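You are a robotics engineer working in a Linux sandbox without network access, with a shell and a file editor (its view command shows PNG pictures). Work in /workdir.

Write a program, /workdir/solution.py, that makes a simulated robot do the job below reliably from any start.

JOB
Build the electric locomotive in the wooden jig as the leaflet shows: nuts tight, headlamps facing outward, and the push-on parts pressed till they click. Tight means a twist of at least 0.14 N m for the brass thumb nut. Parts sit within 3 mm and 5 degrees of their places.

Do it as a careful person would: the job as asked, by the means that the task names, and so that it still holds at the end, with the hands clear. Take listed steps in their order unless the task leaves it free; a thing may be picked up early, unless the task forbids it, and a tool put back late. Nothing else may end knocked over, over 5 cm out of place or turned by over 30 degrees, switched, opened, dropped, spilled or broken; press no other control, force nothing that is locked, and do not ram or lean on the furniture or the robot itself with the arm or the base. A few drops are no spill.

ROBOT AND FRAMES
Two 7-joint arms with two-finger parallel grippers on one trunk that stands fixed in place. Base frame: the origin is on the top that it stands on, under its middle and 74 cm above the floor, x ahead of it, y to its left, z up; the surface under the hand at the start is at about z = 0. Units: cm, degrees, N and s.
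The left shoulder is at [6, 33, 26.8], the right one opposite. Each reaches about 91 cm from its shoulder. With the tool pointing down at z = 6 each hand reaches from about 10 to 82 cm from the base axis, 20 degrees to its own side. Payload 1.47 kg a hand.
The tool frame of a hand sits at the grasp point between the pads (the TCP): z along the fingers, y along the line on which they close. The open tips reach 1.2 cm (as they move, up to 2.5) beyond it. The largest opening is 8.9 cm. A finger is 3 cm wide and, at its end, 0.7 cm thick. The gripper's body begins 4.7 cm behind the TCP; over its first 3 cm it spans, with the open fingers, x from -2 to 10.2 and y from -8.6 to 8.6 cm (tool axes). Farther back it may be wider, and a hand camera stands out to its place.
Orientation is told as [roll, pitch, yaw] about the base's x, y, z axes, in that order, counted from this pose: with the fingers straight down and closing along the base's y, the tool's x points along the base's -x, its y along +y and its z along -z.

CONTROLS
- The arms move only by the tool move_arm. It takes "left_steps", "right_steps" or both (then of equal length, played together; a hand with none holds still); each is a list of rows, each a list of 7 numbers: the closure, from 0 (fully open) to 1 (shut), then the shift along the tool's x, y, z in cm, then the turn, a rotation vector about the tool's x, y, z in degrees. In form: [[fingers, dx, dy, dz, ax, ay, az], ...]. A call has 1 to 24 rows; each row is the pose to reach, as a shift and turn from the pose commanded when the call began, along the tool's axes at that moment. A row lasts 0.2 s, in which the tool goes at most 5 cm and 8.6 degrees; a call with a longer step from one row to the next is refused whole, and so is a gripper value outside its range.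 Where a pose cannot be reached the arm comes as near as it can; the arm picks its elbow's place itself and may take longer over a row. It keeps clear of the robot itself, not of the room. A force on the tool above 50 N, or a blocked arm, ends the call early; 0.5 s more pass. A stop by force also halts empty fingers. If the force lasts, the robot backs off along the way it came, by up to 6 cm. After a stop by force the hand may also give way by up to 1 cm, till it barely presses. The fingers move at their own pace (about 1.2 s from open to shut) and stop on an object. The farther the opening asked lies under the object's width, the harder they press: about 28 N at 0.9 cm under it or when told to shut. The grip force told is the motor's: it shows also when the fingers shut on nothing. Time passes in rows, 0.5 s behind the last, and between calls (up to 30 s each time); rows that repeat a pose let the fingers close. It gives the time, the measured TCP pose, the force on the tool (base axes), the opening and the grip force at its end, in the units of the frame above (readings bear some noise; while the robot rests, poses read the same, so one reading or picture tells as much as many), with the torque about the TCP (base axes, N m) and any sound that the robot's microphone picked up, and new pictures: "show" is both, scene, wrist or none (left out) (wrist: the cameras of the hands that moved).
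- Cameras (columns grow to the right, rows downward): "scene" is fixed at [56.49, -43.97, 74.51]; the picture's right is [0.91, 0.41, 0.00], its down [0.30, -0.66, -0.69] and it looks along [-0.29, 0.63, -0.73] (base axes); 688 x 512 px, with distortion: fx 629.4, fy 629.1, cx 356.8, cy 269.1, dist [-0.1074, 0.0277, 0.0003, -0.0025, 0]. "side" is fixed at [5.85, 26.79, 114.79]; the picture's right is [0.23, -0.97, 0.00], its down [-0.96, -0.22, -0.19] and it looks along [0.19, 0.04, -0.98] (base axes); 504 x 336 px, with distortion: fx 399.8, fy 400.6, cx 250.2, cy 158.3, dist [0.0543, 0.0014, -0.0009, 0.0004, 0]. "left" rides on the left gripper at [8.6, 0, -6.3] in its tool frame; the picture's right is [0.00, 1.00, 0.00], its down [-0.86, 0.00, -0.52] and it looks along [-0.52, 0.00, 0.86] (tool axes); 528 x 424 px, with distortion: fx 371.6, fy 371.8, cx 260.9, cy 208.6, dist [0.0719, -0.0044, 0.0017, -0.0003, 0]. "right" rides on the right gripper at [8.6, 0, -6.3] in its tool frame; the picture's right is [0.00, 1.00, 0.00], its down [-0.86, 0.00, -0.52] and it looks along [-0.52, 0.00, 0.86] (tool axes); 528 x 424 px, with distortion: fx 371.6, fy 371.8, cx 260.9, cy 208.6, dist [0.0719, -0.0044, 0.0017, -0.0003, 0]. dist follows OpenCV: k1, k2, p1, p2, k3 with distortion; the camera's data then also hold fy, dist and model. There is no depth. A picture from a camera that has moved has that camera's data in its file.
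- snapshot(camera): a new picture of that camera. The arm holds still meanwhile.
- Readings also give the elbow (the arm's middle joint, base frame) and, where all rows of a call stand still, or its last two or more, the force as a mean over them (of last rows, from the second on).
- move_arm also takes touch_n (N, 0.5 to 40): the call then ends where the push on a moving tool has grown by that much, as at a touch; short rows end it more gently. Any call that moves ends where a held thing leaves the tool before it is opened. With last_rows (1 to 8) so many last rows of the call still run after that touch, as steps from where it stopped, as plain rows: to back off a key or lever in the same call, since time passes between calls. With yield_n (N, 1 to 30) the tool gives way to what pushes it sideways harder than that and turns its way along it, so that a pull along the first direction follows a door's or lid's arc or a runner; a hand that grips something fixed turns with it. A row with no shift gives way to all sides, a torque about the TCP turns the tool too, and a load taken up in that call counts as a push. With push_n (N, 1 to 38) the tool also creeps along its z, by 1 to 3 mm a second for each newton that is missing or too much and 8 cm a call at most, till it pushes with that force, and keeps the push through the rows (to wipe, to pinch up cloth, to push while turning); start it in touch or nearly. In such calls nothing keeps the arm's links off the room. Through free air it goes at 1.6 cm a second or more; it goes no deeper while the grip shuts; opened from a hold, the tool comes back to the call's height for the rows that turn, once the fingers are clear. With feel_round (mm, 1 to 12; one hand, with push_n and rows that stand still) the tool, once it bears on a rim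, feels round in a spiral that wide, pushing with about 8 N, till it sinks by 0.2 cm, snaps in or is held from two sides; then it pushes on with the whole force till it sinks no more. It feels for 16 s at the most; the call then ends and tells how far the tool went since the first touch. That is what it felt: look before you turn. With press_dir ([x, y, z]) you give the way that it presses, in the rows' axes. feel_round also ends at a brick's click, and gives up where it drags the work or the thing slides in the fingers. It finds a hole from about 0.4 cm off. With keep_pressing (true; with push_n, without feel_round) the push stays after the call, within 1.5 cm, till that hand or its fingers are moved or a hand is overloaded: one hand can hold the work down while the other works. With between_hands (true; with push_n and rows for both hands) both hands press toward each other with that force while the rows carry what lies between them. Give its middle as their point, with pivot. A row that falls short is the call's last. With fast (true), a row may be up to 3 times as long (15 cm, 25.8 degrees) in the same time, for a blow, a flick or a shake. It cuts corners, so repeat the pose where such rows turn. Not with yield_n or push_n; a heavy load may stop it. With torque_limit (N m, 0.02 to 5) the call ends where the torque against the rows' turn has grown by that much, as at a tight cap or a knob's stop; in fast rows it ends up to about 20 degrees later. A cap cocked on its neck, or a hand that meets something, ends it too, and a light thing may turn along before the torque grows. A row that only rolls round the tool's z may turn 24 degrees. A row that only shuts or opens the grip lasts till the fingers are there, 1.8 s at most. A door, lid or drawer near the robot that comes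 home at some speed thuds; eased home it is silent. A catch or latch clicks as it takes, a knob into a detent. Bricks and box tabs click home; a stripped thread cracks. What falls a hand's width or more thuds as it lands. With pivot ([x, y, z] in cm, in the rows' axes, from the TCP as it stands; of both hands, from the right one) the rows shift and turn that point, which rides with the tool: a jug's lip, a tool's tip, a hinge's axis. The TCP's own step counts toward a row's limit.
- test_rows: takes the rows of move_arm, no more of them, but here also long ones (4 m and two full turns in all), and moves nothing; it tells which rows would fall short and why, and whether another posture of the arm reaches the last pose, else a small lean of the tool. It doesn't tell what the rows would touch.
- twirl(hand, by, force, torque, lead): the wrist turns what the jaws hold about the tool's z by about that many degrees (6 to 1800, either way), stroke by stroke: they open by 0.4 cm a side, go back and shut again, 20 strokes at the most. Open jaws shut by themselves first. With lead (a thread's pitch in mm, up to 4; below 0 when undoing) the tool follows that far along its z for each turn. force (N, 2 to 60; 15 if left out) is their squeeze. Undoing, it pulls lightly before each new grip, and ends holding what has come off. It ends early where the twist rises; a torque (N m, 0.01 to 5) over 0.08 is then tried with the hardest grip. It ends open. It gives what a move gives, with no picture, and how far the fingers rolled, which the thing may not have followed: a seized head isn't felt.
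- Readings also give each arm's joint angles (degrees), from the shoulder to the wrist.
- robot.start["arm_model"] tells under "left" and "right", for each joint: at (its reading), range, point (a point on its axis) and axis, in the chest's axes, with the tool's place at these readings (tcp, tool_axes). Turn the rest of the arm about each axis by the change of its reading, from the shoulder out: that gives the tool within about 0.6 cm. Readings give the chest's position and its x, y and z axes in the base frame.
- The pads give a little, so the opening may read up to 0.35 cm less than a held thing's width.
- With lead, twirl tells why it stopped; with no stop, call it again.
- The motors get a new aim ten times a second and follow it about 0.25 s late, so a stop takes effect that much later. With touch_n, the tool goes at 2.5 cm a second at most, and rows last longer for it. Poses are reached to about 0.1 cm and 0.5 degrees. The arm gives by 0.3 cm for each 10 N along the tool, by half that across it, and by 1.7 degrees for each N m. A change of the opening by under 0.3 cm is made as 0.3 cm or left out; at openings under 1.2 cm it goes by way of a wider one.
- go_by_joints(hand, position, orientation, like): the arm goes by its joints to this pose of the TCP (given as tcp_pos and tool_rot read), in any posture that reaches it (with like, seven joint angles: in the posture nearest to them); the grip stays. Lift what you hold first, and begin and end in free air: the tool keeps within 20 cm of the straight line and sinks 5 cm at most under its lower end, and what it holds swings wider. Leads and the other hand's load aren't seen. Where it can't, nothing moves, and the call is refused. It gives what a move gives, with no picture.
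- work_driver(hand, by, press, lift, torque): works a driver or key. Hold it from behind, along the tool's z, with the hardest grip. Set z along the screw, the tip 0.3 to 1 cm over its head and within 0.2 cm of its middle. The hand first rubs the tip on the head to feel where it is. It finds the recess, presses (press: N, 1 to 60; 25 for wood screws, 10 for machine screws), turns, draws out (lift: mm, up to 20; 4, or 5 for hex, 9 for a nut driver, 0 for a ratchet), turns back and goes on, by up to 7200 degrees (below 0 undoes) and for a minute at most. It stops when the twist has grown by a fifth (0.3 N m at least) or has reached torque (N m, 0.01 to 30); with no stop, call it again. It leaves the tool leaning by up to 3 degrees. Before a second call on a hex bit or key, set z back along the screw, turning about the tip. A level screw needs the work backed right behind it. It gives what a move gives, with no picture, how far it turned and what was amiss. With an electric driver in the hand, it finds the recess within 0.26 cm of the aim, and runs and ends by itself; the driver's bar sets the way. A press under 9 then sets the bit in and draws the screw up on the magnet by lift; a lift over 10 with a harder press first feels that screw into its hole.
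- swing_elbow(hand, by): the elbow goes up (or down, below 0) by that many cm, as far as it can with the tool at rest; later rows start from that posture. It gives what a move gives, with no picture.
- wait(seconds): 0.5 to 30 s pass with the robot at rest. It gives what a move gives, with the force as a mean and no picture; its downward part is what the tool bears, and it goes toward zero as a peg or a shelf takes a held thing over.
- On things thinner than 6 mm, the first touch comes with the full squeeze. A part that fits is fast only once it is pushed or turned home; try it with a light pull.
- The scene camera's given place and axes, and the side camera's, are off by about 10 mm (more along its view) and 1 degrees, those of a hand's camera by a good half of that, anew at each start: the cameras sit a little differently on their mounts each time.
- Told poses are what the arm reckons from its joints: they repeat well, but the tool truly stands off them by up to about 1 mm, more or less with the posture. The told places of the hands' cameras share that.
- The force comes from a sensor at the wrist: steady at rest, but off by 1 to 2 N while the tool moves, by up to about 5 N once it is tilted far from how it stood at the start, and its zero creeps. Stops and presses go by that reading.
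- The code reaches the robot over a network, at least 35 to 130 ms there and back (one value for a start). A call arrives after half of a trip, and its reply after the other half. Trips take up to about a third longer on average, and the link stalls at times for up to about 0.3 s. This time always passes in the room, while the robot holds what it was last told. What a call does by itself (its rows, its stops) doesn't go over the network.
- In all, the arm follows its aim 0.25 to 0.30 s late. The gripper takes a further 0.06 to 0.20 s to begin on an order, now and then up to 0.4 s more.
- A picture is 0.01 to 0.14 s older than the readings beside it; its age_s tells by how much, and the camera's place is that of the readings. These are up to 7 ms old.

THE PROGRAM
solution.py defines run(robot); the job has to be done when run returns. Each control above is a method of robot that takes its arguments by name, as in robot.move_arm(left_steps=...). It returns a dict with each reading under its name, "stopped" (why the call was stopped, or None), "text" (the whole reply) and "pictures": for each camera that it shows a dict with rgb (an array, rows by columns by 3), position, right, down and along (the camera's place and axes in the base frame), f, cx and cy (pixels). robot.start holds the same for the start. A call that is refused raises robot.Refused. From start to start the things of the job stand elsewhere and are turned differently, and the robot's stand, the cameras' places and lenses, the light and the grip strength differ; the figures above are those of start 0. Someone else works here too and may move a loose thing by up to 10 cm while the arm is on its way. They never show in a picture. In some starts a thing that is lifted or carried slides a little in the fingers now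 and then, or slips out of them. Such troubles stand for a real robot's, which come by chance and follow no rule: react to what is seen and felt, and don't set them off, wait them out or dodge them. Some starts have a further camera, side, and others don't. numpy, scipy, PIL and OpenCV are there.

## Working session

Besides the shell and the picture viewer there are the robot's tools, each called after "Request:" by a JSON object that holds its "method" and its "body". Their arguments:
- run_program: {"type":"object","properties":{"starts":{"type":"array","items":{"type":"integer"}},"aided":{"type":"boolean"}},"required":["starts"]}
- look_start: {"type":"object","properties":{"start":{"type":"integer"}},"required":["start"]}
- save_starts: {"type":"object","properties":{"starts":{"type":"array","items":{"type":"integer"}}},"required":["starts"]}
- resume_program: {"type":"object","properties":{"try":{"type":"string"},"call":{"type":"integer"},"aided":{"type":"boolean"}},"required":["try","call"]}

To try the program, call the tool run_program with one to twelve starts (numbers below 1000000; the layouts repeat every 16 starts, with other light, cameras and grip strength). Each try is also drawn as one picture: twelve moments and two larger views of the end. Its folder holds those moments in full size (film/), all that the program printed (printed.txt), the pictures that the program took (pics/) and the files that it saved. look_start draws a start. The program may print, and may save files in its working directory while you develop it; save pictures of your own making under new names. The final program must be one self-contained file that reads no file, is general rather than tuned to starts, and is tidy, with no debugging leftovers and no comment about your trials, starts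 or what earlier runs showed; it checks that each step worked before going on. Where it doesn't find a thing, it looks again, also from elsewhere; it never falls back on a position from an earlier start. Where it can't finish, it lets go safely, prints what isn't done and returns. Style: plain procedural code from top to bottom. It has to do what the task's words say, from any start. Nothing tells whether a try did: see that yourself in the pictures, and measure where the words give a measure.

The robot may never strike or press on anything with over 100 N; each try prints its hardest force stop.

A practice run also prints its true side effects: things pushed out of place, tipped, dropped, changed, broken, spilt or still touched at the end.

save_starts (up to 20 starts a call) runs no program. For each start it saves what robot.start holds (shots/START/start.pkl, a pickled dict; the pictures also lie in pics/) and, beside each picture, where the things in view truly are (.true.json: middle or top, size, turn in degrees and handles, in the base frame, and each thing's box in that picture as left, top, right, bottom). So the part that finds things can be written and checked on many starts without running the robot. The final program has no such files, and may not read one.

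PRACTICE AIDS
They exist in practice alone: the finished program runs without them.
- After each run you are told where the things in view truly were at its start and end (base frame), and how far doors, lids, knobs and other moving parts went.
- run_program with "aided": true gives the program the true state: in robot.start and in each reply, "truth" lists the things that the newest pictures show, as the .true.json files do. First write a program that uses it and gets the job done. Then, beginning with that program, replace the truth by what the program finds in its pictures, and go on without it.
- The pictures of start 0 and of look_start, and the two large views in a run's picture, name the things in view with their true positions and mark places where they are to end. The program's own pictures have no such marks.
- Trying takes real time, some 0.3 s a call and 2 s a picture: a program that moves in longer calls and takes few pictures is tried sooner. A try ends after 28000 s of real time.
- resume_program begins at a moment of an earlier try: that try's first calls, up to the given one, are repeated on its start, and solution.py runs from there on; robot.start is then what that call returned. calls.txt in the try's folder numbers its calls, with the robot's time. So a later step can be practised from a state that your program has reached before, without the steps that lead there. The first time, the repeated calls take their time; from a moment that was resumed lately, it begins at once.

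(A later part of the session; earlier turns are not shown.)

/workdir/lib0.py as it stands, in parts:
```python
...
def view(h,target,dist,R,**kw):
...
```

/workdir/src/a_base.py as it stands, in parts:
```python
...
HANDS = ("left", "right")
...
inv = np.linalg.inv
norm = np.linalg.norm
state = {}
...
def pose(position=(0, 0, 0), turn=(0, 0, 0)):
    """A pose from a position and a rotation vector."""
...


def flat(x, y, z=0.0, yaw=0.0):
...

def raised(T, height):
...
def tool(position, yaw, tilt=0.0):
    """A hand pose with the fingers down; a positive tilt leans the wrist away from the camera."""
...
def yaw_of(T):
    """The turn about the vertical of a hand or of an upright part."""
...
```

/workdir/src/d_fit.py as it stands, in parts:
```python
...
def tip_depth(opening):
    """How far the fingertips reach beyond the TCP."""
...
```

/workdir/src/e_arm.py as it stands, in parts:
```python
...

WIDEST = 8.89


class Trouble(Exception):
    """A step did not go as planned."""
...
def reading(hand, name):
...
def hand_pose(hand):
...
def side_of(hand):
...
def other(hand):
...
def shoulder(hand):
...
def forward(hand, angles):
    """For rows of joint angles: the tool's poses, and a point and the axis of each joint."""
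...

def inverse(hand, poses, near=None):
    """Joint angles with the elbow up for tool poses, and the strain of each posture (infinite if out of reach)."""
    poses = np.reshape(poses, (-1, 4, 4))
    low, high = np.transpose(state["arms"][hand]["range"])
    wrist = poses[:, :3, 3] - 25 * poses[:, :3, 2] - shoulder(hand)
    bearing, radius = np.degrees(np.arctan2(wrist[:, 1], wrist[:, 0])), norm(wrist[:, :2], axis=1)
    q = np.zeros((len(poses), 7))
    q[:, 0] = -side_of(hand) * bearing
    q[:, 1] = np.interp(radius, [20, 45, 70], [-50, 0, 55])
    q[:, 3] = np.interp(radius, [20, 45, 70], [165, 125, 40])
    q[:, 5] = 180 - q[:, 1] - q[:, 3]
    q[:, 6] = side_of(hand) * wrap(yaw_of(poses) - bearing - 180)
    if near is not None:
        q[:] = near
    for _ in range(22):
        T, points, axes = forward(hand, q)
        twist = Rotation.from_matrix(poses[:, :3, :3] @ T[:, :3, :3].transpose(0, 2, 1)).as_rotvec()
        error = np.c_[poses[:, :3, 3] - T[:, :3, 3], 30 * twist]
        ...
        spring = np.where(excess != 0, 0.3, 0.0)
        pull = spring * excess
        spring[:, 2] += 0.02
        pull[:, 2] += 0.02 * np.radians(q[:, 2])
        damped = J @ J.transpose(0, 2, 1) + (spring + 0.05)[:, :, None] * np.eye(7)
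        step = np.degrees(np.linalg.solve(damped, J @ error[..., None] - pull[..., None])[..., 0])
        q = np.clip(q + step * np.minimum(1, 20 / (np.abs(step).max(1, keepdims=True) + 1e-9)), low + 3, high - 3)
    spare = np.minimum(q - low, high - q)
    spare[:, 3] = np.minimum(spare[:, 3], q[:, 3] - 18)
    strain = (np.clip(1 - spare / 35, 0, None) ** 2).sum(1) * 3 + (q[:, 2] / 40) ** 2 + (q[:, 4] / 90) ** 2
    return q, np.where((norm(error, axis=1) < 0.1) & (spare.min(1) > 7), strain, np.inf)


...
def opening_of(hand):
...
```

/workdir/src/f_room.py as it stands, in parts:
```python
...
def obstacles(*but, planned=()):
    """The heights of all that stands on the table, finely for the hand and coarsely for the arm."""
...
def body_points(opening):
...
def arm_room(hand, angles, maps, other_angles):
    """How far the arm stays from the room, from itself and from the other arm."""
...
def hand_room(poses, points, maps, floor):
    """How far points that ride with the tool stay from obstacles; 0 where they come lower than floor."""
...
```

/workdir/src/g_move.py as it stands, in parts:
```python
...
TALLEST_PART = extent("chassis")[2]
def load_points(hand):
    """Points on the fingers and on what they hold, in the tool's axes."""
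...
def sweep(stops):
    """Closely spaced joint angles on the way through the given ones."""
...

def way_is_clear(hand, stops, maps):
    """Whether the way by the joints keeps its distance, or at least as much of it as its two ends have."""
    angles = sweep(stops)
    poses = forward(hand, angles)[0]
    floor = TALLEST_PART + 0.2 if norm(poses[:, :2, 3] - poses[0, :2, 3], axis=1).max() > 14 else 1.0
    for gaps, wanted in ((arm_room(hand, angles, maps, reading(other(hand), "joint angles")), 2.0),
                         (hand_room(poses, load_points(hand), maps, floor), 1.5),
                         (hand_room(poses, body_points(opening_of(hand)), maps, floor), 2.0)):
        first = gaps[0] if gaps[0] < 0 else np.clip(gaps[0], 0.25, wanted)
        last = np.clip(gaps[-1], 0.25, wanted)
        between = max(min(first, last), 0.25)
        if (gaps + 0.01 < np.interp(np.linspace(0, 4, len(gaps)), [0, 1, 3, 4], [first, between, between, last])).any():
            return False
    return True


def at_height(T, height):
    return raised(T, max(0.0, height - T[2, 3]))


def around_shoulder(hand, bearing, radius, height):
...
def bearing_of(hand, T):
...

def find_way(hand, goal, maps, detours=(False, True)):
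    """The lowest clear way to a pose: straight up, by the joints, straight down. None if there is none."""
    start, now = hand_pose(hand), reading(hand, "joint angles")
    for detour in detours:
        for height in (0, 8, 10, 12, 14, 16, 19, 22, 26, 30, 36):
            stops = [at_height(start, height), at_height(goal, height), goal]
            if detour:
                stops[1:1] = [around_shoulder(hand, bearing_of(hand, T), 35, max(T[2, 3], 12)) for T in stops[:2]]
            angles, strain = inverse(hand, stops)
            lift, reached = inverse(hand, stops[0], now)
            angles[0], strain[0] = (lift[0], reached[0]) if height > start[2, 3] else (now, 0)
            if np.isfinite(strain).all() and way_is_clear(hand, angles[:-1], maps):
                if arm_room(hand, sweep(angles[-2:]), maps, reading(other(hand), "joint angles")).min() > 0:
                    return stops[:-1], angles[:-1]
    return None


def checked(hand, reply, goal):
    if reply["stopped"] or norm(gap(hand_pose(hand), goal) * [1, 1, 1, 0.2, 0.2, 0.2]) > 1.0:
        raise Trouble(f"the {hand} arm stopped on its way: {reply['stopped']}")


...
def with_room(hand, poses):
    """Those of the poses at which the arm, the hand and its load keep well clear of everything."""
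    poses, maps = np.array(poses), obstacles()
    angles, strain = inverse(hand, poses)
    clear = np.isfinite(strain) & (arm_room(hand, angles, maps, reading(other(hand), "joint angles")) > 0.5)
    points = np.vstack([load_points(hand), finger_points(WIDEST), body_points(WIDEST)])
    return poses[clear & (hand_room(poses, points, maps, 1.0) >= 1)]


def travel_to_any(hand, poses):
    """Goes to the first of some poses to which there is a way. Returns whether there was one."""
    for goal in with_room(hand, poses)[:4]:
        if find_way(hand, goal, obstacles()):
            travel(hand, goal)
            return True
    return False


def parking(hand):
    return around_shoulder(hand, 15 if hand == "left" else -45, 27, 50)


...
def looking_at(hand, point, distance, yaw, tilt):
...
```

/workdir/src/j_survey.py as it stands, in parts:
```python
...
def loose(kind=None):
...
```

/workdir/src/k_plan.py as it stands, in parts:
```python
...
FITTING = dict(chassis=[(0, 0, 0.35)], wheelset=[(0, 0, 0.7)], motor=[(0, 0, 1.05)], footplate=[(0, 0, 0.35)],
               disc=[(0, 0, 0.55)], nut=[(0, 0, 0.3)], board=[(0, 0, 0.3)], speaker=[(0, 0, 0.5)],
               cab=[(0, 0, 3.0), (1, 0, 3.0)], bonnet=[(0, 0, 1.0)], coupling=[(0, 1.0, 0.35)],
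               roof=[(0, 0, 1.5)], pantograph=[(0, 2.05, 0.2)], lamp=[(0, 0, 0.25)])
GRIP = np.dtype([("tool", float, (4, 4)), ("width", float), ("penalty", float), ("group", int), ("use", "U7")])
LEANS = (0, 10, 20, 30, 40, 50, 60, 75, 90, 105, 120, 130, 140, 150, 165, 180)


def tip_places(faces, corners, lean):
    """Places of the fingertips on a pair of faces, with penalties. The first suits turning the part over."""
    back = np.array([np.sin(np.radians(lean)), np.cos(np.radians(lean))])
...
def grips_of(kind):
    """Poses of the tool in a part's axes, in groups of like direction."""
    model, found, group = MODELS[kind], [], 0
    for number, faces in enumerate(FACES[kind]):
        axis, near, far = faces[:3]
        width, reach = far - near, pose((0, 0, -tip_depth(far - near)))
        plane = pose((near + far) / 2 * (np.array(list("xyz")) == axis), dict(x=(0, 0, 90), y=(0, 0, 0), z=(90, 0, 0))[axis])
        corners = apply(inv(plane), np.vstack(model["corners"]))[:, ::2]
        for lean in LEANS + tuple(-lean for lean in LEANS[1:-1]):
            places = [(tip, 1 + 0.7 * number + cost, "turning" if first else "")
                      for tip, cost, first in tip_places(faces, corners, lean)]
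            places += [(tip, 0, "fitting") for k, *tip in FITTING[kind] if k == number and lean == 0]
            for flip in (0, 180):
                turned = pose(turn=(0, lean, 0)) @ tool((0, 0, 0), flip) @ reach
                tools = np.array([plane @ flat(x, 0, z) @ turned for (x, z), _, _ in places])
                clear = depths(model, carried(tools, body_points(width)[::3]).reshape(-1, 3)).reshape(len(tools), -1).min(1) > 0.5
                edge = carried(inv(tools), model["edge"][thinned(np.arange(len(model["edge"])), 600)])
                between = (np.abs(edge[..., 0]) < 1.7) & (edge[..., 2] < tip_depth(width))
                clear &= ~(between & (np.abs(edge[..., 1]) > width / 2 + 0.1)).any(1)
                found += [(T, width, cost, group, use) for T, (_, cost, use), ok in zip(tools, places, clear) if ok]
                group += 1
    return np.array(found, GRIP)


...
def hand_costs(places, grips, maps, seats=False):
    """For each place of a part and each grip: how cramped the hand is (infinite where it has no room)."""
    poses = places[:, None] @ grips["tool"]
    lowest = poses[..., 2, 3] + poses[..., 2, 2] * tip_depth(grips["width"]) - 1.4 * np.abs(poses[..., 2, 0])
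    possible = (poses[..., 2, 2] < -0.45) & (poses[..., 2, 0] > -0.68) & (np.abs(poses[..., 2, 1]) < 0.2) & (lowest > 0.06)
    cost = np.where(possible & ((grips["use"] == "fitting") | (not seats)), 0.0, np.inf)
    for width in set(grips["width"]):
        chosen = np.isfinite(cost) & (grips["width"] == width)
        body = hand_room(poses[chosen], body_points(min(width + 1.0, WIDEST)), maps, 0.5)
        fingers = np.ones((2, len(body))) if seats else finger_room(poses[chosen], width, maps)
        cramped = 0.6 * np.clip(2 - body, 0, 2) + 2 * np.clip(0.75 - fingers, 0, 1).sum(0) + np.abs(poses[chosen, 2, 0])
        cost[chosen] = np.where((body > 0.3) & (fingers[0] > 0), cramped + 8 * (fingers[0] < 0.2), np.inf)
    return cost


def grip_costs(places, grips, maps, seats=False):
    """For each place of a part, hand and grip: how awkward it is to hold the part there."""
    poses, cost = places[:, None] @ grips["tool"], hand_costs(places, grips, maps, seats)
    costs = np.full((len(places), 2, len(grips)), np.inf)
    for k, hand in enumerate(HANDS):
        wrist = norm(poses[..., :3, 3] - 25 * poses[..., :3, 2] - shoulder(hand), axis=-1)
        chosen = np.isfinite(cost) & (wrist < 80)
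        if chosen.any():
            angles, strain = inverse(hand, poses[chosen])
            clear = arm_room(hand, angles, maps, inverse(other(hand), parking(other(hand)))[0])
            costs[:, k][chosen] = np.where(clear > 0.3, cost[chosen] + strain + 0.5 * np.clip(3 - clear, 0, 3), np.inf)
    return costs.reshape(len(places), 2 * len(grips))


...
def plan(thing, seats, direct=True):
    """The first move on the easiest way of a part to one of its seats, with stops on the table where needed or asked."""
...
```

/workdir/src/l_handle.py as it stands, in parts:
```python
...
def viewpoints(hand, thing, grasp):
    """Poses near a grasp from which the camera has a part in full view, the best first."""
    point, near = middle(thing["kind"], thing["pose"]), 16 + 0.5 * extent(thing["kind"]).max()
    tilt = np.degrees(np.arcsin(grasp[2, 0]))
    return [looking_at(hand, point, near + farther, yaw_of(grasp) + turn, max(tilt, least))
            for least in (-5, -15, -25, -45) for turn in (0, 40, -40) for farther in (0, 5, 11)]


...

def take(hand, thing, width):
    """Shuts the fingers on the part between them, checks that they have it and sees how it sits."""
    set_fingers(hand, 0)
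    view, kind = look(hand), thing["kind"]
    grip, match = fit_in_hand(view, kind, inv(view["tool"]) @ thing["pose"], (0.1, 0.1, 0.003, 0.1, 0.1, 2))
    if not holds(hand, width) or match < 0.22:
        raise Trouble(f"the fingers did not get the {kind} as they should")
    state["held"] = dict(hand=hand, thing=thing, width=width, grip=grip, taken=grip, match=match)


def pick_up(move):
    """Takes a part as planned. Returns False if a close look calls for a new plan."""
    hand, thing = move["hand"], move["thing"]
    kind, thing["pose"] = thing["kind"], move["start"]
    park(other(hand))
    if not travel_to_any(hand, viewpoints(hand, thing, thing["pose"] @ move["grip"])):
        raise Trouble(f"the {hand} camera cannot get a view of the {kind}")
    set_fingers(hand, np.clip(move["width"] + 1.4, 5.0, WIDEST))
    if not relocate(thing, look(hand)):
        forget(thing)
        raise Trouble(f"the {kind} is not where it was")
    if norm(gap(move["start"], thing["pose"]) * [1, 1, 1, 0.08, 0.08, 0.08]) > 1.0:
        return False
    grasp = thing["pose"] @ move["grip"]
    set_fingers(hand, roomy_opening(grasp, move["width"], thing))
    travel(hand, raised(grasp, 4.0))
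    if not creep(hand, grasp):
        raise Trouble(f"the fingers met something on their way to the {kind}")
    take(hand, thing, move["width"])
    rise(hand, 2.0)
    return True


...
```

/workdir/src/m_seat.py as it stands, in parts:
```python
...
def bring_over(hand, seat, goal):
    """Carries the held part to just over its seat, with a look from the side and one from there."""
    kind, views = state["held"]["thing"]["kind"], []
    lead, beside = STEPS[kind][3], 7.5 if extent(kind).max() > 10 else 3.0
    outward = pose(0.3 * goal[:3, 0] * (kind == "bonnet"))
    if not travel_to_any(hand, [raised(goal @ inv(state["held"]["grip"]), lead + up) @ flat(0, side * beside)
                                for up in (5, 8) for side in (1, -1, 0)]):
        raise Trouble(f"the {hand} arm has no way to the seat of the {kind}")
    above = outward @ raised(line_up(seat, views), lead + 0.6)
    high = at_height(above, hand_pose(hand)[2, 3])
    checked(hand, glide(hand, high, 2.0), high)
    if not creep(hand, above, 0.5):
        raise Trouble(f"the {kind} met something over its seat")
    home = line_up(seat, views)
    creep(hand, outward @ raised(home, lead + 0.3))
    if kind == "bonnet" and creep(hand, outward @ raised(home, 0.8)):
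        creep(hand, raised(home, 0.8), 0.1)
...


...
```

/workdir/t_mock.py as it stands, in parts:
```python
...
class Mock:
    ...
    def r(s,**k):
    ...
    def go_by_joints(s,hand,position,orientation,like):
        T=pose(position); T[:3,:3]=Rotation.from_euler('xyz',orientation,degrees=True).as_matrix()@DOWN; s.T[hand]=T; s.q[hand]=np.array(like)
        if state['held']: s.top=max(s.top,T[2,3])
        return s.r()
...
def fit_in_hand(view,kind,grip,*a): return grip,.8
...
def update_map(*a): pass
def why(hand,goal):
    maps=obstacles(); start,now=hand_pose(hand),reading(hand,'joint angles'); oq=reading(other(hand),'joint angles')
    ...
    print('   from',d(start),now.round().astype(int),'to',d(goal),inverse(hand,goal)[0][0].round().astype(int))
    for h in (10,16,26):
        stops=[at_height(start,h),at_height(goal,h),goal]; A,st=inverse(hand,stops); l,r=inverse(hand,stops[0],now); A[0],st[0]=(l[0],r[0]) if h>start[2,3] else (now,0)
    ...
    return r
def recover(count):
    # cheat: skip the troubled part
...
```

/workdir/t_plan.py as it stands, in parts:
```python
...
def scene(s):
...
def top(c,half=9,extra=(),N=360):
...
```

```bash
cd /workdir && cp -r src old/src_ctx6 && python - <<'E'
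import re
def sub(path, old, new, n=1):
    s=open(path).read(); assert s.count(old)>=1,(path,old); open(path,'w').write(s.replace(old,new) if n==0 else s.replace(old,new,n))
g='src/g_move.py'; s=open(g).read()
a=s.index('def way_is_clear'); b=s.index('def at_height')
s=s[:a]+'''def hand_gets_by(hand, stops, maps):
    """Whether hand and load keep their distance on the way by the joints, or as much of it as its two ends have."""
    poses = forward(hand, sweep(stops))[0]
    floor = TALLEST_PART + 0.2 if norm(poses[:, :2, 3] - poses[0, :2, 3], axis=1).max() > 14 else 1.0
    for points, wanted in ((load_points(hand), 1.5), (body_points(opening_of(hand)), 2.0)):
        gaps = hand_room(poses, points, maps, floor)
        if gaps.min() + 0.01 < np.clip(min(gaps[0], gaps[-1]), 0.25, wanted):
            return False
    return True


'''+s[b:]
a=s.index('def find_way'); b=s.index('def checked')
s=s[:a]+'''def find_way(hand, goal, maps):
    """The lowest clear way to a pose: straight up, by the joints, straight down. None if there is none."""
    start, now, best = hand_pose(hand), reading(hand, "joint angles"), (-np.inf, None)
    for detour in (0, 35, 21, 48):
        for height in (0, 8, 10, 12, 14, 16, 19, 22, 26, 30, 36):
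            stops = [at_height(start, height), at_height(goal, height), goal]
            if detour:
                stops[1:1] = [around_shoulder(hand, bearing_of(hand, T), detour, max(T[2, 3], 12)) for T in stops[:2]]
            angles, strain = inverse(hand, stops)
            lift, reached = inverse(hand, stops[0], now)
            angles[0], strain[0] = (lift[0], reached[0]) if height > start[2, 3] else (now, 0)
            if np.isfinite(strain).all() and hand_gets_by(hand, angles[:-1], maps):
                gaps = arm_room(hand, sweep([now, *angles]), maps, reading(other(hand), "joint angles"))
                if gaps.min() > max(best[0], min(gaps[0], 0) - 0.5):
                    best = gaps.min(), (stops[:-1], angles[:-1])
                if best[0] > min(gaps[0], gaps[-1], 2.5) - 0.6:
                    return best[1]
    return best[1]


'''+s[b:]
s=s.replace('''"joint angles")) > 0.5)''','''"joint angles")) > 0.1)''')
s=s.replace('''    return around_shoulder(hand, 15 if hand == "left" else -45, 27, 50)''','''    bearing = np.interp(state["walls"][1], [56, 72], [15, 65]) if hand == "left" else -45
    return around_shoulder(hand, bearing, 27, 50)''')
s=s.replace("with_room(hand, poses)[:4]","with_room(hand, poses)[:5]")
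open(g,'w').write(s)
sub('src/e_arm.py','def inverse(hand, poses, near=None):','def inverse(hand, poses, near=None, margin=5):')
sub('src/e_arm.py','(spare.min(1) > 7)','(spare.min(1) > margin)')
sub('src/k_plan.py','''    costs = np.full((len(places), 2, len(grips)), np.inf)
    for k, hand in enumerate(HANDS):
        wrist = norm(poses[..., :3, 3] - 25 * poses[..., :3, 2] - shoulder(hand), axis=-1)
        chosen = np.isfinite(cost) & (wrist < 80)
        if chosen.any():
            angles, strain = inverse(hand, poses[chosen])
            clear = arm_room(hand, angles, maps, inverse(other(hand), parking(other(hand)))[0])
            costs[:, k][chosen] = np.where(clear > 0.3, cost[chosen] + strain + 0.5 * np.clip(3 - clear, 0, 3), np.inf)
    return''','''    costs = np.stack([cost, cost], 1)
    for k, hand in enumerate(HANDS):
        parked = inverse(other(hand), parking(other(hand)))[0]
        costs[:, k][norm(poses[..., :3, 3] - 25 * poses[..., :3, 2] - shoulder(hand), axis=-1) > 72] = np.inf
        for height in (7.5, 0):
            chosen = np.isfinite(costs[:, k])
            if chosen.any():
                angles, strain = inverse(hand, raised(poses[chosen], height), margin=10)
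                clear = arm_room(hand, angles, maps, parked)
                costs[:, k][chosen] += np.where(clear > 0.3, 0.5 * strain + 0.3 * np.clip(3 - clear, 0, 3), np.inf)
    return''')
sub('src/k_plan.py','how awkward it is to hold the part there.','how awkward it is to hold the part there and to lift it.')
sub('src/l_handle.py','''    return [looking_at(hand, point, near + farther, yaw_of(grasp) + turn, max(tilt, least))
            for least in (-5, -15, -25, -45) for turn in (0, 40, -40) for farther in (0, 5, 11)]''','''    aimed = [looking_at(hand, point, near + farther, yaw_of(grasp) + turn, max(tilt, least))
             for least in (-5, -15, -25, -45) for turn in (0, 40, -40) for farther in (0, 5, 11)]
    return aimed + [raised(grasp, height) @ flat(0, 0, -back) for back, height in ((5, 3), (2, 4), (0, 7.5), (0, 4))]''')
sub('src/m_seat.py','for up in (5, 8) for side','for up in (5, 8, 2.2) for side')
E
cat > t.py <<'E'
exec(open('t_plan.py').read().split("if __name__")[0])
scene(2)
q=np.zeros(7); T,P,_=forward('right',q); print(norm(T[0,:3,3]-25*T[0,:3,2]-shoulder('right')), P[0])
for e in (0,10,18,28,40): q[3]=e; T,P,_=forward('right',q); print(e,norm(T[0,:3,3]-25*T[0,:3,2]-shoulder('right')))
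E
python t.py; grep -n "find_way\|way_is_clear" src/*.py
sed -i 's/^def why(hand,goal):/def why(hand,goal):\n    pass/' t_mock.py
(python t_mock.py 0 1 2 4 > o0 2>&1 &) ; python t_mock.py 5 7 8 9 > o1 2>&1; sleep 45; cat o0 o1 | cut -c1-200
```

```text
64.03463688035096 [[  6.   -32.99  26.81]
 [  6.   -32.99  26.81]
 [  6.   -32.99  56.12]
 [ 11.26 -32.99  56.12]
 [  3.51 -32.99  90.36]
 [  3.51 -32.99  90.36]
 [ -4.09 -32.98 100.06]]
0 64.03463688035096
10 65.5041577394705
18 66.32614895696948
28 66.9047744528832
40 66.93527971026265
src/g_move.py:47:def find_way(hand, goal, maps):
src/g_move.py:88:    way = find_way(hand, goal, obstacles())
src/g_move.py:114:        if find_way(hand, goal, obstacles()):
src/j_survey.py:18:        if find_way(hand, goal, obstacles()):
0 calls 537 top 26 [] 115
  NOANY left pick_up speaker 22 strain 34
   from [22. -3. 13.] yaw 66 tilt 0 [ 66  -6   0 141   0  45  66] to [-4. 15. 12.] yaw -46 tilt -5 [125 -49  -2 172  -6  60 -39]
    h 10 [0.  1.7 1.7] arm 6.5/-4.9@0.5/2.8 load 2.5/0.0@0.4/2.5 body 2.5/0.0@0.3/2.5 down 2.8/2.8@0.0/2.8
    h 16 [0.  1.2 1.7] arm 6.5/-4.9@0.5/2.9 load 2.5/0.0@0.4/2.5 body 2.5/0.0@0.3/2.5 down 2.9/2.8@0.8/2.8
    h 26 [0.  0.1 1.7] arm 6.5/-4.9@0.5/2.1 load 2.5/0.0@0.4/2.5 body 2.5/0.0@0.3/2.5 down 2.1/2.1@0.0/2.8
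Trying again, as the left camera cannot get a view of the speaker.
  NOWAY left put_down pantograph
   from [  8. -15.   5.] yaw -122 tilt 50 [  73   44    0   90   31   87 -151] to [36. -1.  5.] yaw 139 tilt 50 [ 66  46  -6  85 -18  93 156]
    h 10 [0.3 0.7 0.7] arm 1.4/1.4@0.0/6.0 load 2.5/0.0@0.1/2.5 body 2.5/0.0@0.3/2.5 down 6.0/5.0@0.4/5.0
    h 16 [0.2 0.6 0.7] arm 0.0/-0.8@0.2/6.5 load 2.5/0.0@0.4/2.5 body 2.5/2.2@0.5/2.5 down 6.5/5.0@0.7/5.0
    h 26 [0.1 0.3 0.7] arm 0.0/-1.3@0.2/6.5 load 2.5/2.5@0.0/2.5 body 2.5/2.5@0.0/2.5 down 6.5/5.0@0.8/5.0
Trying again, as the left arm has no clear way.
1 calls 92 top 17 [] 75
2 calls 566 top 21 [] 65
4 calls 511 top 26 [] 57
5 calls 579 top 26 [] 111
7 calls 568 top 36 [] 71
8 calls 562 top 21 [] 60
Trying again, as the motor cannot be reached.
9 calls 460 top 22 [] 74
```

```bash
cd /workdir && python - <<'E'
def sub(path, old, new, n=1):
    s=open(path).read(); assert s.count(old)>=1,(path,old); open(path,'w').write(s.replace(old,new) if n==0 else s.replace(old,new,n))
g='src/g_move.py'
sub(g,'''def find_way(hand, goal, maps):''','''def swung(hand, T, bearing):
    hub = flat(*shoulder(hand))
    return hub @ flat(0, 0, 0, bearing - bearing_of(hand, T)) @ inv(hub) @ T


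def detours(hand, *ends):
    """Stops between two poses: none, with the arm drawn in, or with its posture changed at one bearing."""
    bearings = [bearing_of(hand, T) for T in ends]
    drawn_in = [around_shoulder(hand, bearing, 35, max(T[2, 3], 12)) for bearing, T in zip(bearings, ends)]
    return [[], drawn_in] + [[swung(hand, T, bearing) for T in ends] for bearing in bearings + [-40 * side_of(hand)]]


def find_way(hand, goal, maps):''')
sub(g,'''    for detour in (0, 35, 21, 48):''','''    for detour in range(5):''')
sub(g,'''            if detour:
                stops[1:1] = [around_shoulder(hand, bearing_of(hand, T), detour, max(T[2, 3], 12)) for T in stops[:2]]
''','''            stops[1:1] = detours(hand, *stops[:2])[detour]
''')
E
cat > t.py <<'E'
exec(open('t_plan.py').read().split("if __name__")[0])
scene(9); th=loose('motor')[0]; print(th['pose'][:3,3], yaw_of(th['pose']), bearing_of('left',th['pose']),th['pose'][2], state['leaflet'][:3,3])
maps=obstacles(th); G=grips_of('motor'); c=hand_costs(th['pose'][None],G,maps)[0]; ok=np.isfinite(c); G=G[ok]; P=th['pose']@G['tool']
parked=inverse('right',parking('right'))[0]
R=[]
for h in (0,4,7.5):
    q,st=inverse('left',raised(P,h),margin=0); R+= [q[:,3],st,arm_room('left',q,maps,parked)]
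R=np.array(R).T; seen=set()
for i in np.argsort(c[ok]+G['penalty']):
    if G['group'][i] in seen: continue
    seen.add(G['group'][i]); print(G['group'][i], round(np.degrees(np.arcsin(P[i,2,0]))), round(c[ok][i],1), round(G['penalty'][i],1), R[i], round(norm(P[i,:3,3]-25*P[i,:3,2]-shoulder('left')),1))
cv2.imwrite('v/a.png',top(th['pose'][:3,3],30))
E
python t.py
```

```text
[64.52 83.27 -0.  ] 95.45230961100845 40.66104782192936 [-0. -0.  1. -0.] [55.62 45.93  0.  ]
0 0 0.3 0.0 [40.     inf  5.48 40.     inf  5.36 40.     inf  5.75] 77.2
1 0 0.3 0.0 [40.     inf  5.48 40.     inf  5.36 40.     inf  5.75] 77.2
32 -10 0.5 1.0 [16.04   inf  3.34  4.59   inf  2.49 40.     inf  3.34] 74.6
33 10 0.5 1.0 [16.03   inf  3.34  4.58   inf  2.49 40.     inf  3.34] 74.6
34 -20 0.3 1.2 [26.1   1.82  0.38 25.87  1.84  0.38 15.74   inf  0.36] 72.2
35 20 0.3 1.2 [26.07  1.82  0.38 25.84  1.85  0.38  9.83   inf  0.56] 72.2
37 30 0.5 1.4 [48.79  0.18 -3.66 49.81  0.15 -2.64 49.2   0.15 -1.  ] 70.3
3 -10 0.8 1.2 [40.   inf  6.5 40.   inf  6.5 40.   inf  6.5] 80.0
2 10 0.8 1.2 [40.   inf  6.5 40.   inf  6.5 40.   inf  6.5] 80.0
39 40 0.6 1.6 [56.06  0.29 -6.09 57.83  0.27 -4.21 58.23  0.25 -2.57] 68.8
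36 -30 0.8 1.5 [47.13  0.22 -3.2  48.22  0.18 -2.6  47.58  0.19 -0.95] 70.5
41 50 1.0 1.6 [58.31  0.48 -7.   60.82  0.46 -5.91 61.98  0.44 -4.27] 68.1
4 20 1.2 1.3 [40.   inf  6.5 40.   inf  6.5 40.   inf  6.5] 82.9
38 -40 1.3 1.7 [55.24  0.28 -5.88 56.92  0.26 -4.   57.23  0.25 -2.36] 69.0
6 30 1.4 1.8 [40.   inf  6.5 40.   inf  6.5 40.   inf  6.5] 85.3
43 60 1.8 1.6 [58.79  0.7  -7.   62.13  0.68 -7.   64.02  0.65 -6.32] 67.7
5 -20 1.2 2.5 [40.   inf  6.5 40.   inf  6.5 40.   inf  6.5] 83.2
```

View /workdir/v/a.png

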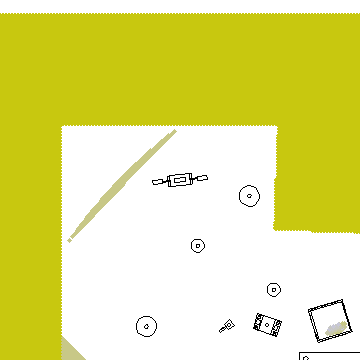

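```bash
cd /workdir && ls shots/9/pics; grep -n "leaflet" src/c_parts.py; python - <<'E'
import cv2,numpy as np,glob
ims=[cv2.imread(f) for f in sorted(glob.glob('/workdir/shots/9/pics/*.png')) if 'scene' in f or 'side' in f]
h=max(i.shape[0] for i in ims); cv2.imwrite('/workdir/v/b.png',np.hstack([np.pad(i,((0,h-i.shape[0]),(0,0),(0,0))) for i in ims]))
E
```

```text
000_left.json
000_left.png
000_left.true.json
000_right.json
000_right.png
000_right.true.json
000_scene.json
000_scene.png
000_scene.true.json
000_side.json
000_side.png
000_side.true.json
12:def shape_leaflet():
131:MODELS = {name[6:]: build_model(make(), 0.5 if name == "shape_leaflet" else 0.15)
```

View /workdir/v/b.png

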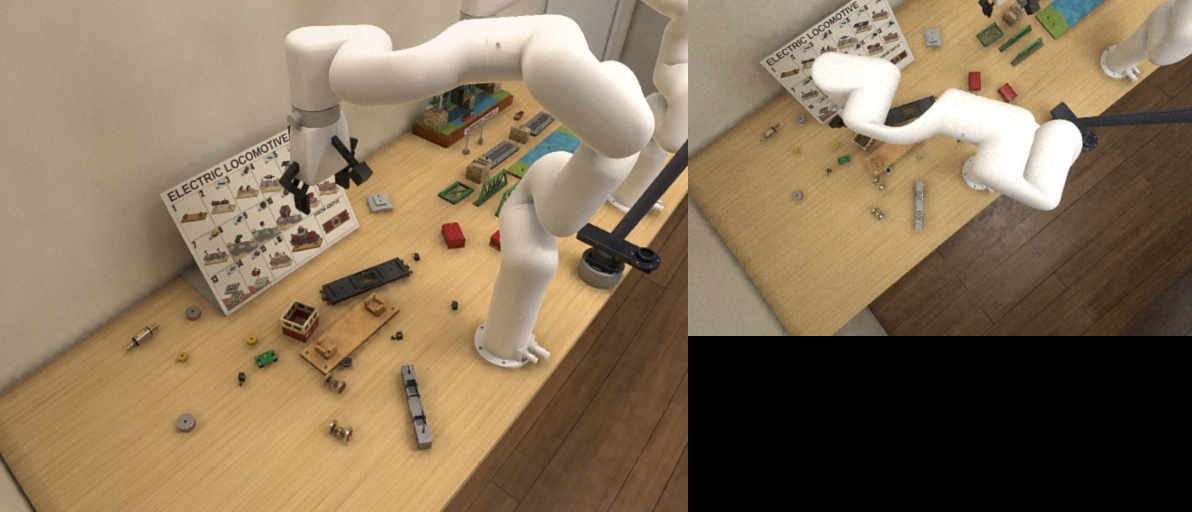

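```bash
cd /workdir && python - <<'E'
def sub(path, old, new, n=1):
    s=open(path).read(); assert s.count(old)>=1,(path,old); open(path,'w').write(s.replace(old,new) if n==0 else s.replace(old,new,n))
e='src/e_arm.py'
sub(e,'''    low, high = np.transpose(state["arms"][hand]["range"])
''','''    low, high = np.transpose(state["arms"][hand]["range"])
    low[3] = STRETCHED
''')
sub(e,'''    spare[:, 3] = np.minimum(spare[:, 3], q[:, 3] - 18)
''','')
sub(e,'WIDEST = 8.89\n','WIDEST = 8.89\nSTRETCHED = 34  # the angle of the elbow at which an arm is longest\n')
sub(e,'[165, 125, 40]','[165, 125, 55]')
k='src/k_plan.py'
sub(k,'''LEANS = (0, 10, 20, 30, 40, 50, 60, 75, 90, 105, 120, 130, 140, 150, 165, 180)
''','''LEANS = (0, 10, 20, 30, 40, 50, 60, 75, 90, 105, 120, 130, 140, 150, 165, 180)
# How the hand may lean: along the faces and, for a part at the limit of reach, a little across them.
APPROACHES = ([(lean, 0) for lean in LEANS] + [(-lean, 0) for lean in LEANS[1:-1]]
              + [(lean, askew) for lean in (-20, -10, 0, 10, 20) for askew in (-9, 9)])
''')
sub(k,'''        for lean in LEANS + tuple(-lean for lean in LEANS[1:-1]):
            places = [(tip, 1 + 0.7 * number + cost, "turning" if first else "")
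                      for tip, cost, first in tip_places(faces, corners, lean)]
            places += [(tip, 0, "fitting") for k, *tip in FITTING[kind] if k == number and lean == 0]
''','''        for lean, askew in APPROACHES:
            places = [(tip, 1 + 0.7 * number + cost + abs(askew), "turning" if first and not askew else "")
                      for tip, cost, first in tip_places(faces, corners, lean)]
            places += [(tip, 0, "fitting") for k, *tip in FITTING[kind] if k == number and lean == askew == 0]
''')
sub(k,'''                found += [(T, width''','''                tools = tools @ inv(turned) @ pose(turn=(askew, 0, 0)) @ turned
                found += [(T, width''')
sub(k,'''- 1.4 * np.abs(poses[..., 2, 0])
''','''- 1.4 * np.abs(poses[..., 2, 0])
    lowest -= (grips["width"] / 2 + 1.4) * np.abs(poses[..., 2, 1])
''')
l='src/l_handle.py'
sub(l,'''    grip, match = fit_in_hand(view, kind, inv(view["tool"]) @ thing["pose"], (0.1''','''    grip, match = fit_in_hand(view, kind, squared(inv(view["tool"]) @ thing["pose"], width), (0.1''')
sub(l,'''def take(hand, thing, width):''','''def squared(grip, width):
    """A part's pose in the tool's axes once the pads have set its faces flat against them."""
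    across = grip[:3, np.abs(grip[1, :3]).argmax()]
    pads = pose((0, 0, tip_depth(width) - 0.5))
    return pads @ pose(turn=np.degrees(np.cross(across * np.sign(across[1]), (0, 1, 0)))) @ inv(pads) @ grip


def take(hand, thing, width):''')
E
grep -n "def likenesses" -A14 src/i_find.py; grep -n "def judged" -A16 src/i_find.py; grep -n "def resting" -A10 src/*.py | head -30
(python t_mock.py 1 9 10 15 3 > o0 2>&1 &) ; python t_mock.py 6 11 12 13 14 > o1 2>&1; sleep 30; cat o0 o1 | cut -c1-200
```

```text
40:def likenesses(kind, T):
41-    """All poses in which a part looks as it does in the given one."""
42-    period = 15 if kind in ROUND else 360 if kind in ONE_WAY else 180
43-    return np.array([T @ flat(0, 0, 0, yaw) for yaw in range(0, 360, period)])
44-
45-
46-def placements(places, yaws, rest):
47-    poses = np.repeat([[flat(0, 0, 0, yaw) @ rest for yaw in yaws]], len(places), 0)
48-    poses[:, :, :2, 3] += np.array(places)[:, None, :2]
49-    return poses.reshape(-1, 4, 4)
50-
51-
52-def likeness(kind, poses, views, most):
53-    """For each pose: the share of a part's surface that shows its paint, less the share that shows the bare table."""
54-    model = MODELS[kind]
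100:def judged(kind, T, views):
101-    """A guess, fitted to the edges and given a merit."""
102-    scale = max(pixels_per_cm(view, T[:3, 3]) for view in views)
103-    change, match = refine([(kind, T)], views, ON_THE_TABLE, 1.2 + scale * np.array([0.2, 0.1, 0.04, 0.03]), most=350)
104-    T = change @ T
105-    colour = max(0, likeness(kind, T[None], views, 300)[0])
106-    usual = 1.0 if T[2, 2] > 0.9 or kind == "lamp" else 0.85
107-    return dict(kind=kind, pose=T, merit=usual * match * colour * (0.3 + 0.7 * standing_free(kind, T, views)))
108-
109-
110-def best_views(views, points):
111-    """The three views that show most of some points, from near and from above."""
112-    merits = []
113-    for view in views:
114-        colours(view)
115-        shown, pixels = lookup(view, points)
116-        ray = camera(view)[:3, 3] - points.mean(0)
src/i_find.py:13:def resting(kind, turn):
src/i_find.py-14-    """The pose of a part that is turned over and lies on the table with its middle at the origin."""
src/i_find.py-15-    T = pose(turn=turn)
src/i_find.py-16-    return flat(*-middle(kind, T)[:2], -apply(T, np.vstack(MODELS[kind]["corners"]))[:, 2].min()) @ T
src/i_find.py-17-
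src/i_find.py-18-
src/i_find.py-19-def as_laid_out(kind):
src/i_find.py-20-    return UPRIGHT + ON_A_SIDE * (kind == "lamp")
src/i_find.py-21-
src/i_find.py-22-
src/i_find.py-23-@cache
  NOANY left pick_up speaker 22 strain 34
   from [22. -3. 13.] yaw 66 tilt 0 [ 66  -6   0 141   0  45  66] to [-4. 15. 12.] yaw -46 tilt -5 [125 -49  -2 172  -6  60 -39]
    h 10 [0.  1.7 1.7] arm 6.5/-4.9@0.5/2.8 load 2.5/0.0@0.4/2.5 body 2.5/0.0@0.3/2.5 down 2.8/2.8@0.0/2.8
    h 16 [0.  1.2 1.7] arm 6.5/-4.9@0.5/2.9 load 2.5/0.0@0.4/2.5 body 2.5/0.0@0.3/2.5 down 2.9/2.8@0.8/2.8
    h 26 [0.  0.1 1.7] arm 6.5/-4.9@0.5/2.1 load 2.5/0.0@0.4/2.5 body 2.5/0.0@0.3/2.5 down 2.1/2.1@0.0/2.8
Trying again, as the left camera cannot get a view of the speaker.
  NOWAY left put_down pantograph
   from [  8. -15.   5.] yaw -122 tilt 50 [  73   44    0   90   31   87 -151] to [36. -1.  5.] yaw 139 tilt 50 [ 66  46  -6  85 -18  93 156]
    h 10 [0.3 0.7 0.7] arm 1.4/1.4@0.0/6.0 load 2.5/0.0@0.1/2.5 body 2.5/0.0@0.3/2.5 down 6.0/5.0@0.4/5.0
    h 16 [0.2 0.6 0.7] arm 0.0/-0.8@0.2/6.5 load 2.5/0.0@0.4/2.5 body 2.5/2.2@0.5/2.5 down 6.5/5.0@0.7/5.0
    h 26 [0.1 0.3 0.7] arm 0.0/-1.3@0.2/6.5 load 2.5/2.5@0.0/2.5 body 2.5/2.5@0.0/2.5 down 6.5/5.0@0.8/5.0
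Trying again, as the left arm has no clear way.
1 calls 92 top 17 [] 139
Trying again, as the motor cannot be reached.
9 calls 447 top 28 [] 73
10 calls 657 top 21 [] 95
15 calls 568 top 22 [] 84
  UNREACH left [ 19.75 -13.87   5.93] [ 172.  -98.  -92.  145.   45.  -63. -125.] travel
6 calls 545 top 30 [] 116
11 calls 538 top 26 [] 66
12 calls 583 top 23 [] 78
13 calls 563 top 22 [] 68
14 calls 553 top 22 [] 71
```

```bash
cd /workdir && cat > t.py <<'E'
exec(open('t_mock.py').read().split("if __name__=='__main__':\n  for s in map(int,sys.argv[1:]):\n    scene")[0])
scene(9); th=loose('motor')[0]
maps=obstacles(th); G=grips_of('motor'); c=hand_costs(th['pose'][None],G,maps)[0]; ok=np.isfinite(c); G=G[ok]; P=th['pose']@G['tool']
parked=inverse('right',parking('right'))[0]
R=[]
for h in (0,7.5):
    q,st=inverse('left',raised(P,h),margin=0); R+= [q[:,3],st,arm_room('left',q,maps,parked)]
R=np.array(R).T; seen=set()
for i in np.argsort(c[ok]+G['penalty']):
    if G['group'][i] in seen or G['penalty'][i]<8: continue
    seen.add(G['group'][i]); d=norm(P[i,:3,3]-25*P[i,:3,2]-shoulder('left'))
    if d<75: print(G['group'][i], round(np.degrees(np.arcsin(P[i,2,0]))), round(c[ok][i],1), round(G['penalty'][i],1), R[i], round(d,1))
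scene(1); m=Mock(); state.update(robot=m,closure=dict.fromkeys(HANDS,0.),clicks=0,faults=[],move=None,held=None)
def test(a,b):
    m.T['left']=a; m.q['left']=inverse('left',a)[0][0]; state['reading']=m.r(); maps=obstacles(); oq=m.q['right']
    for d in range(1,5):
      for h in (12,16,22):
        stops=[at_height(a,h),at_height(b,h),b]; stops[1:1]=detours('left',*stops[:2])[d]; A,st=inverse('left',stops)
        Q=sweep(A); P=forward('left',Q)[0]; f=lambda g:'%.1f/%.1f@%.1f/%.1f'%(g[0],g.min(),g.argmin()/len(g),g[-1])
        print(d,h,st.round(1),'arm',f(arm_room('left',Q,maps,oq)),'load',f(hand_room(P,load_points('left'),maps,5.7)),'body',f(hand_room(P,body_points(8),maps,5.7)))
def mk(p,y,t): return tool(p,bearing_of('left',pose(p))+180+y,t)
test(mk((22,-3,13),66,0),mk((-4,15,12),-46,-5))
cv2.imwrite('v/a.png',top((10,5),40,N=500))
E
python t.py
```

```text
69 0 0.0 10.2 [37. inf -1. 37. inf  5.] 73.7
68 0 0.0 10.2 [37. inf -1. 37. inf  5.] 73.7
64 -10 0.2 10.2 [45.43  1.36  4.08 42.8   1.68  4.83] 71.0
65 10 0.2 10.2 [45.43  1.36  4.08 42.79  1.68  4.83] 71.0
61 20 0.3 10.5 [59.52  0.26  0.2  58.98  0.28  3.72] 68.6
60 -20 0.4 10.5 [58.73  0.3   0.28 58.11  0.32  3.8 ] 68.8
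1 12 [0.  0.  0.  1.7 1.7] arm 6.5/-7.0@0.4/2.8 load 2.5/0.0@0.3/2.5 body 2.5/0.0@0.3/2.5
1 16 [0.  0.  0.  1.1 1.7] arm 6.5/-7.0@0.4/2.8 load 2.5/0.0@0.3/2.5 body 2.5/0.0@0.3/2.5
1 22 [0.  0.  0.  0.4 1.7] arm 6.5/-7.0@0.4/2.8 load 2.5/0.0@0.3/2.5 body 2.5/0.0@0.3/2.5
2 12 [0.  0.  1.7 1.7 1.7] arm 6.5/0.7@0.6/2.8 load 2.5/1.0@0.8/2.5 body 2.5/0.5@0.6/2.5
2 16 [0.  0.  1.1 1.1 1.7] arm 6.5/-0.8@0.6/2.8 load 2.5/2.5@0.0/2.5 body 2.5/0.5@0.6/2.5
2 22 [0.  0.  0.4 0.4 1.7] arm 6.5/-1.5@0.6/2.8 load 2.5/2.5@1.0/2.5 body 2.5/0.5@0.6/2.5
3 12 [0.  0.  1.7 1.7 1.7] arm 6.5/-6.5@0.3/2.8 load 2.5/0.0@0.3/2.5 body 2.5/0.0@0.2/2.5
3 16 [0.  0.  1.1 1.1 1.7] arm 6.5/-6.5@0.3/2.8 load 2.5/0.0@0.3/2.5 body 2.5/0.0@0.2/2.5
3 22 [0.  0.  0.4 0.4 1.7] arm 6.5/-6.5@0.3/2.8 load 2.5/0.0@0.3/2.5 body 2.5/0.0@0.2/2.5
4 12 [0.  0.  1.7 1.7 1.7] arm 6.5/0.7@0.8/2.8 load 2.5/1.0@0.9/2.5 body 2.5/0.6@0.8/2.5
4 16 [0.  0.  1.1 1.1 1.7] arm 6.5/-0.8@0.7/2.8 load 2.5/2.5@0.0/2.5 body 2.5/0.6@0.8/2.5
4 22 [0.  0.  0.4 0.4 1.7] arm 6.5/-1.5@0.7/2.8 load 2.5/2.5@1.0/2.5 body 2.5/0.6@0.7/2.5
```

View /workdir/v/a.png

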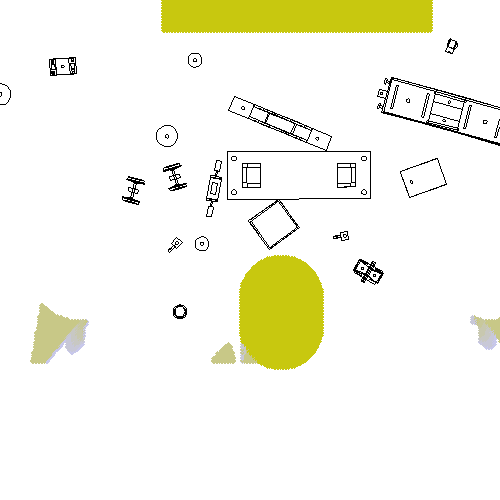

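```bash
cd /workdir && python - <<'E'
def sub(path, old, new, n=1):
    s=open(path).read(); assert s.count(old)>=1,(path,old); open(path,'w').write(s.replace(old,new) if n==0 else s.replace(old,new,n))
sub('src/k_plan.py','margin=10','margin=7.5')
sub('src/l_handle.py','''        raise Trouble(f"the {hand} camera cannot get a view of the {kind}")
''','''        state["setbacks"] += [move, move]
        return False
''')
sub('src/l_handle.py','Returns False if a close look calls for a new plan.','Returns False if there is no way to it or a close look calls for a new plan.')
s=open('t_mock.py').read(); a=s.index('def recover(count)'); b=s.index("if __name__=='__main__':\n  for s in map")
s=s[:a]+s[b:]
s=s.replace("    for h in (10,16,26):","    for h in (10,16,26)*bool(os.environ.get('WHY')):")
open('t_mock.py','w').write(s)
E
cat > t.py <<'E'
exec(open('t_mock.py').read().split("if __name__=='__main__':\n  for s in map(int,sys.argv[1:]):\n    scene")[0])
scene(1); m=Mock(); state.update(robot=m,closure=dict.fromkeys(HANDS,0.),clicks=0,faults=[],move=None,held=None)
def test(a,b):
    m.T['left']=a; m.q['left']=inverse('left',a)[0][0]; state['reading']=m.r(); maps=obstacles(); oq=m.q['right']
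    for d in range(1,5):
      for h in (10,12,16,22):
        stops=[at_height(a,h),at_height(b,h),b]; stops[1:1]=detours('left',*stops[:2])[d]; A,st=inverse('left',stops)
        Q=sweep(A); P=forward('left',Q)[0]; f=lambda g:'%.1f/%.1f@%.1f/%.1f'%(g[0],g.min(),g.argmin()/len(g),g[-1])
        Q2=sweep(A[:-1]); P=forward('left',Q2)[0]
        print(d,h,st.round(1),'arm',f(arm_room('left',Q,maps,oq)),'load',f(hand_room(P,load_points('left'),maps,5.7)),'body',f(hand_room(P,body_points(8),maps,5.7)))
def mk(p,y,t): return tool(p,bearing_of('left',pose(p))+180+y,t)
test(mk((8,-15,5),-122,50),mk((36,-1,5),139,50))
E
python t.py
(python t_mock.py 1 > o0 2>&1 &) ; python t_mock.py 9 3 > o1 2>&1; sleep 5; cat o0 o1 | cut -c1-200
```

```text
1 10 [0.3 0.  0.  0.7 0.7] arm 1.6/-1.8@0.3/5.0 load 2.5/0.0@0.3/2.5 body 2.5/0.0@0.3/2.5
1 12 [0.2 0.  0.  0.6 0.7] arm 1.4/-1.8@0.3/5.0 load 2.5/0.0@0.3/2.5 body 2.5/0.0@0.3/2.5
1 16 [0.2 0.  0.  0.6 0.7] arm -0.1/-1.8@0.3/5.0 load 2.5/0.0@0.3/2.5 body 2.5/0.0@0.3/2.5
1 22 [0.1 0.  0.  0.4 0.7] arm -0.8/-1.8@0.3/5.0 load 2.5/0.0@0.3/2.5 body 2.5/0.0@0.3/2.5
2 10 [0.3 0.3 0.7 0.7 0.7] arm 1.6/-12.8@0.7/5.0 load 2.5/0.0@0.1/2.5 body 2.5/0.0@0.3/2.5
2 12 [0.2 0.2 0.6 0.6 0.7] arm 1.4/-12.9@0.7/5.0 load 2.5/0.0@0.2/2.5 body 2.5/2.5@0.0/2.5
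2 16 [0.2 0.2 0.6 0.6 0.7] arm -0.1/-11.3@0.6/5.0 load 2.5/2.5@0.0/2.5 body 2.5/2.5@0.0/2.5
2 22 [0.1 0.1 0.4 0.4 0.7] arm -0.8/-13.2@0.6/5.0 load 2.5/2.5@0.0/2.5 body 2.5/2.5@0.0/2.5
3 10 [0.3 0.3 0.7 0.7 0.7] arm 1.6/-5.1@0.4/5.0 load 2.5/0.0@0.4/2.5 body 2.5/0.0@0.6/2.5
3 12 [0.2 0.2 0.6 0.6 0.7] arm 1.4/-4.1@0.3/5.0 load 2.5/0.0@0.5/2.5 body 2.5/2.0@0.4/2.5
3 16 [0.2 0.2 0.6 0.6 0.7] arm -0.1/-2.3@0.3/5.0 load 2.5/2.5@0.0/2.5 body 2.5/2.5@0.0/2.5
3 22 [0.1 0.1 0.4 0.4 0.7] arm -0.8/-0.8@0.0/5.0 load 2.5/2.5@0.0/2.5 body 2.5/2.5@0.0/2.5
4 10 [0.3 0.3 0.7 0.7 0.7] arm 1.6/-7.0@0.3/5.0 load 2.5/0.0@0.5/2.5 body 2.5/0.0@0.3/2.5
4 12 [0.2 0.2 0.6 0.6 0.7] arm 1.4/-6.4@0.4/5.0 load 2.5/0.0@0.5/2.5 body 2.5/0.0@0.4/2.5
4 16 [0.2 0.2 0.6 0.6 0.7] arm -0.1/-3.1@0.4/5.0 load 2.5/2.5@0.0/2.5 body 2.5/0.0@0.4/2.5
4 22 [0.1 0.1 0.4 0.4 0.7] arm -0.8/-3.1@0.4/5.0 load 2.5/2.5@0.0/2.5 body 2.5/1.8@0.7/2.5
  NOANY left pick_up speaker 22 strain 34
   from [22. -3. 13.] yaw 66 tilt 0 [ 66  -6   0 141   0  45  66] to [-4. 15. 12.] yaw -46 tilt -5 [125 -49  -2 172  -6  60 -39]
  NOANY left pick_up speaker 20 strain 34
   from [22. -3. 13.] yaw 66 tilt 0 [ 66  -6   0 141   0  45  66] to [-4. 15. 12.] yaw -46 tilt -5 [125 -49  -2 172  -6  60 -39]
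  NOWAY left put_down pantograph
   from [  8. -15.   5.] yaw -122 tilt 50 [  73   44    0   90   31   87 -151] to [36. -1.  5.] yaw 139 tilt 50 [ 66  46  -6  85 -18  93 156]
Trying again, as the left arm has no clear way.
  NOWAY left put_down pantograph
   from [  8. -15.   5.] yaw -122 tilt 50 [  73   44    0   90   31   87 -151] to [36. -1.  5.] yaw 139 tilt 50 [ 66  46  -6  85 -18  93 156]
Trying again, as the left arm has no clear way.
  NOWAY left put_down pantograph
   from [  8. -15.   5.] yaw -122 tilt 50 [  73   44    0   90   31   87 -151] to [36. -1.  5.] yaw 139 tilt 50 [ 66  46  -6  85 -18  93 156]
Trying again, as the left arm has no clear way.
1 calls 675 top 21 [] 208
9 calls 583 top 35 [] 148
3 calls 556 top 21 [] 72
```

```bash
cd /workdir && python - <<'E'
def sub(path, old, new, n=1):
    s=open(path).read(); assert s.count(old)>=1,(path,old); open(path,'w').write(s.replace(old,new) if n==0 else s.replace(old,new,n))
sub('t_mock.py',"        if state['held']: s.top","        if abs(like[2])>45 or abs(like[4])>100: print('  ODD',hand,np.round(like),T[:3,3],np.degrees(np.arcsin(T[2,0])).round(),state['move']['thing']['kind'],sys._getframe(5).f_code.co_name,sys._getframe(6).f_code.co_name)\n        if state['held']: s.top")
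E
(python t_mock.py 6 > o0 2>&1 &) ; python t_mock.py 4 15 > o1 2>&1; cat o0 o1 | cut -c1-200
```

```text
6 calls 534 top 21 [] 118
4 calls 510 top 26 [] 118
15 calls 568 top 22 [] 71
```

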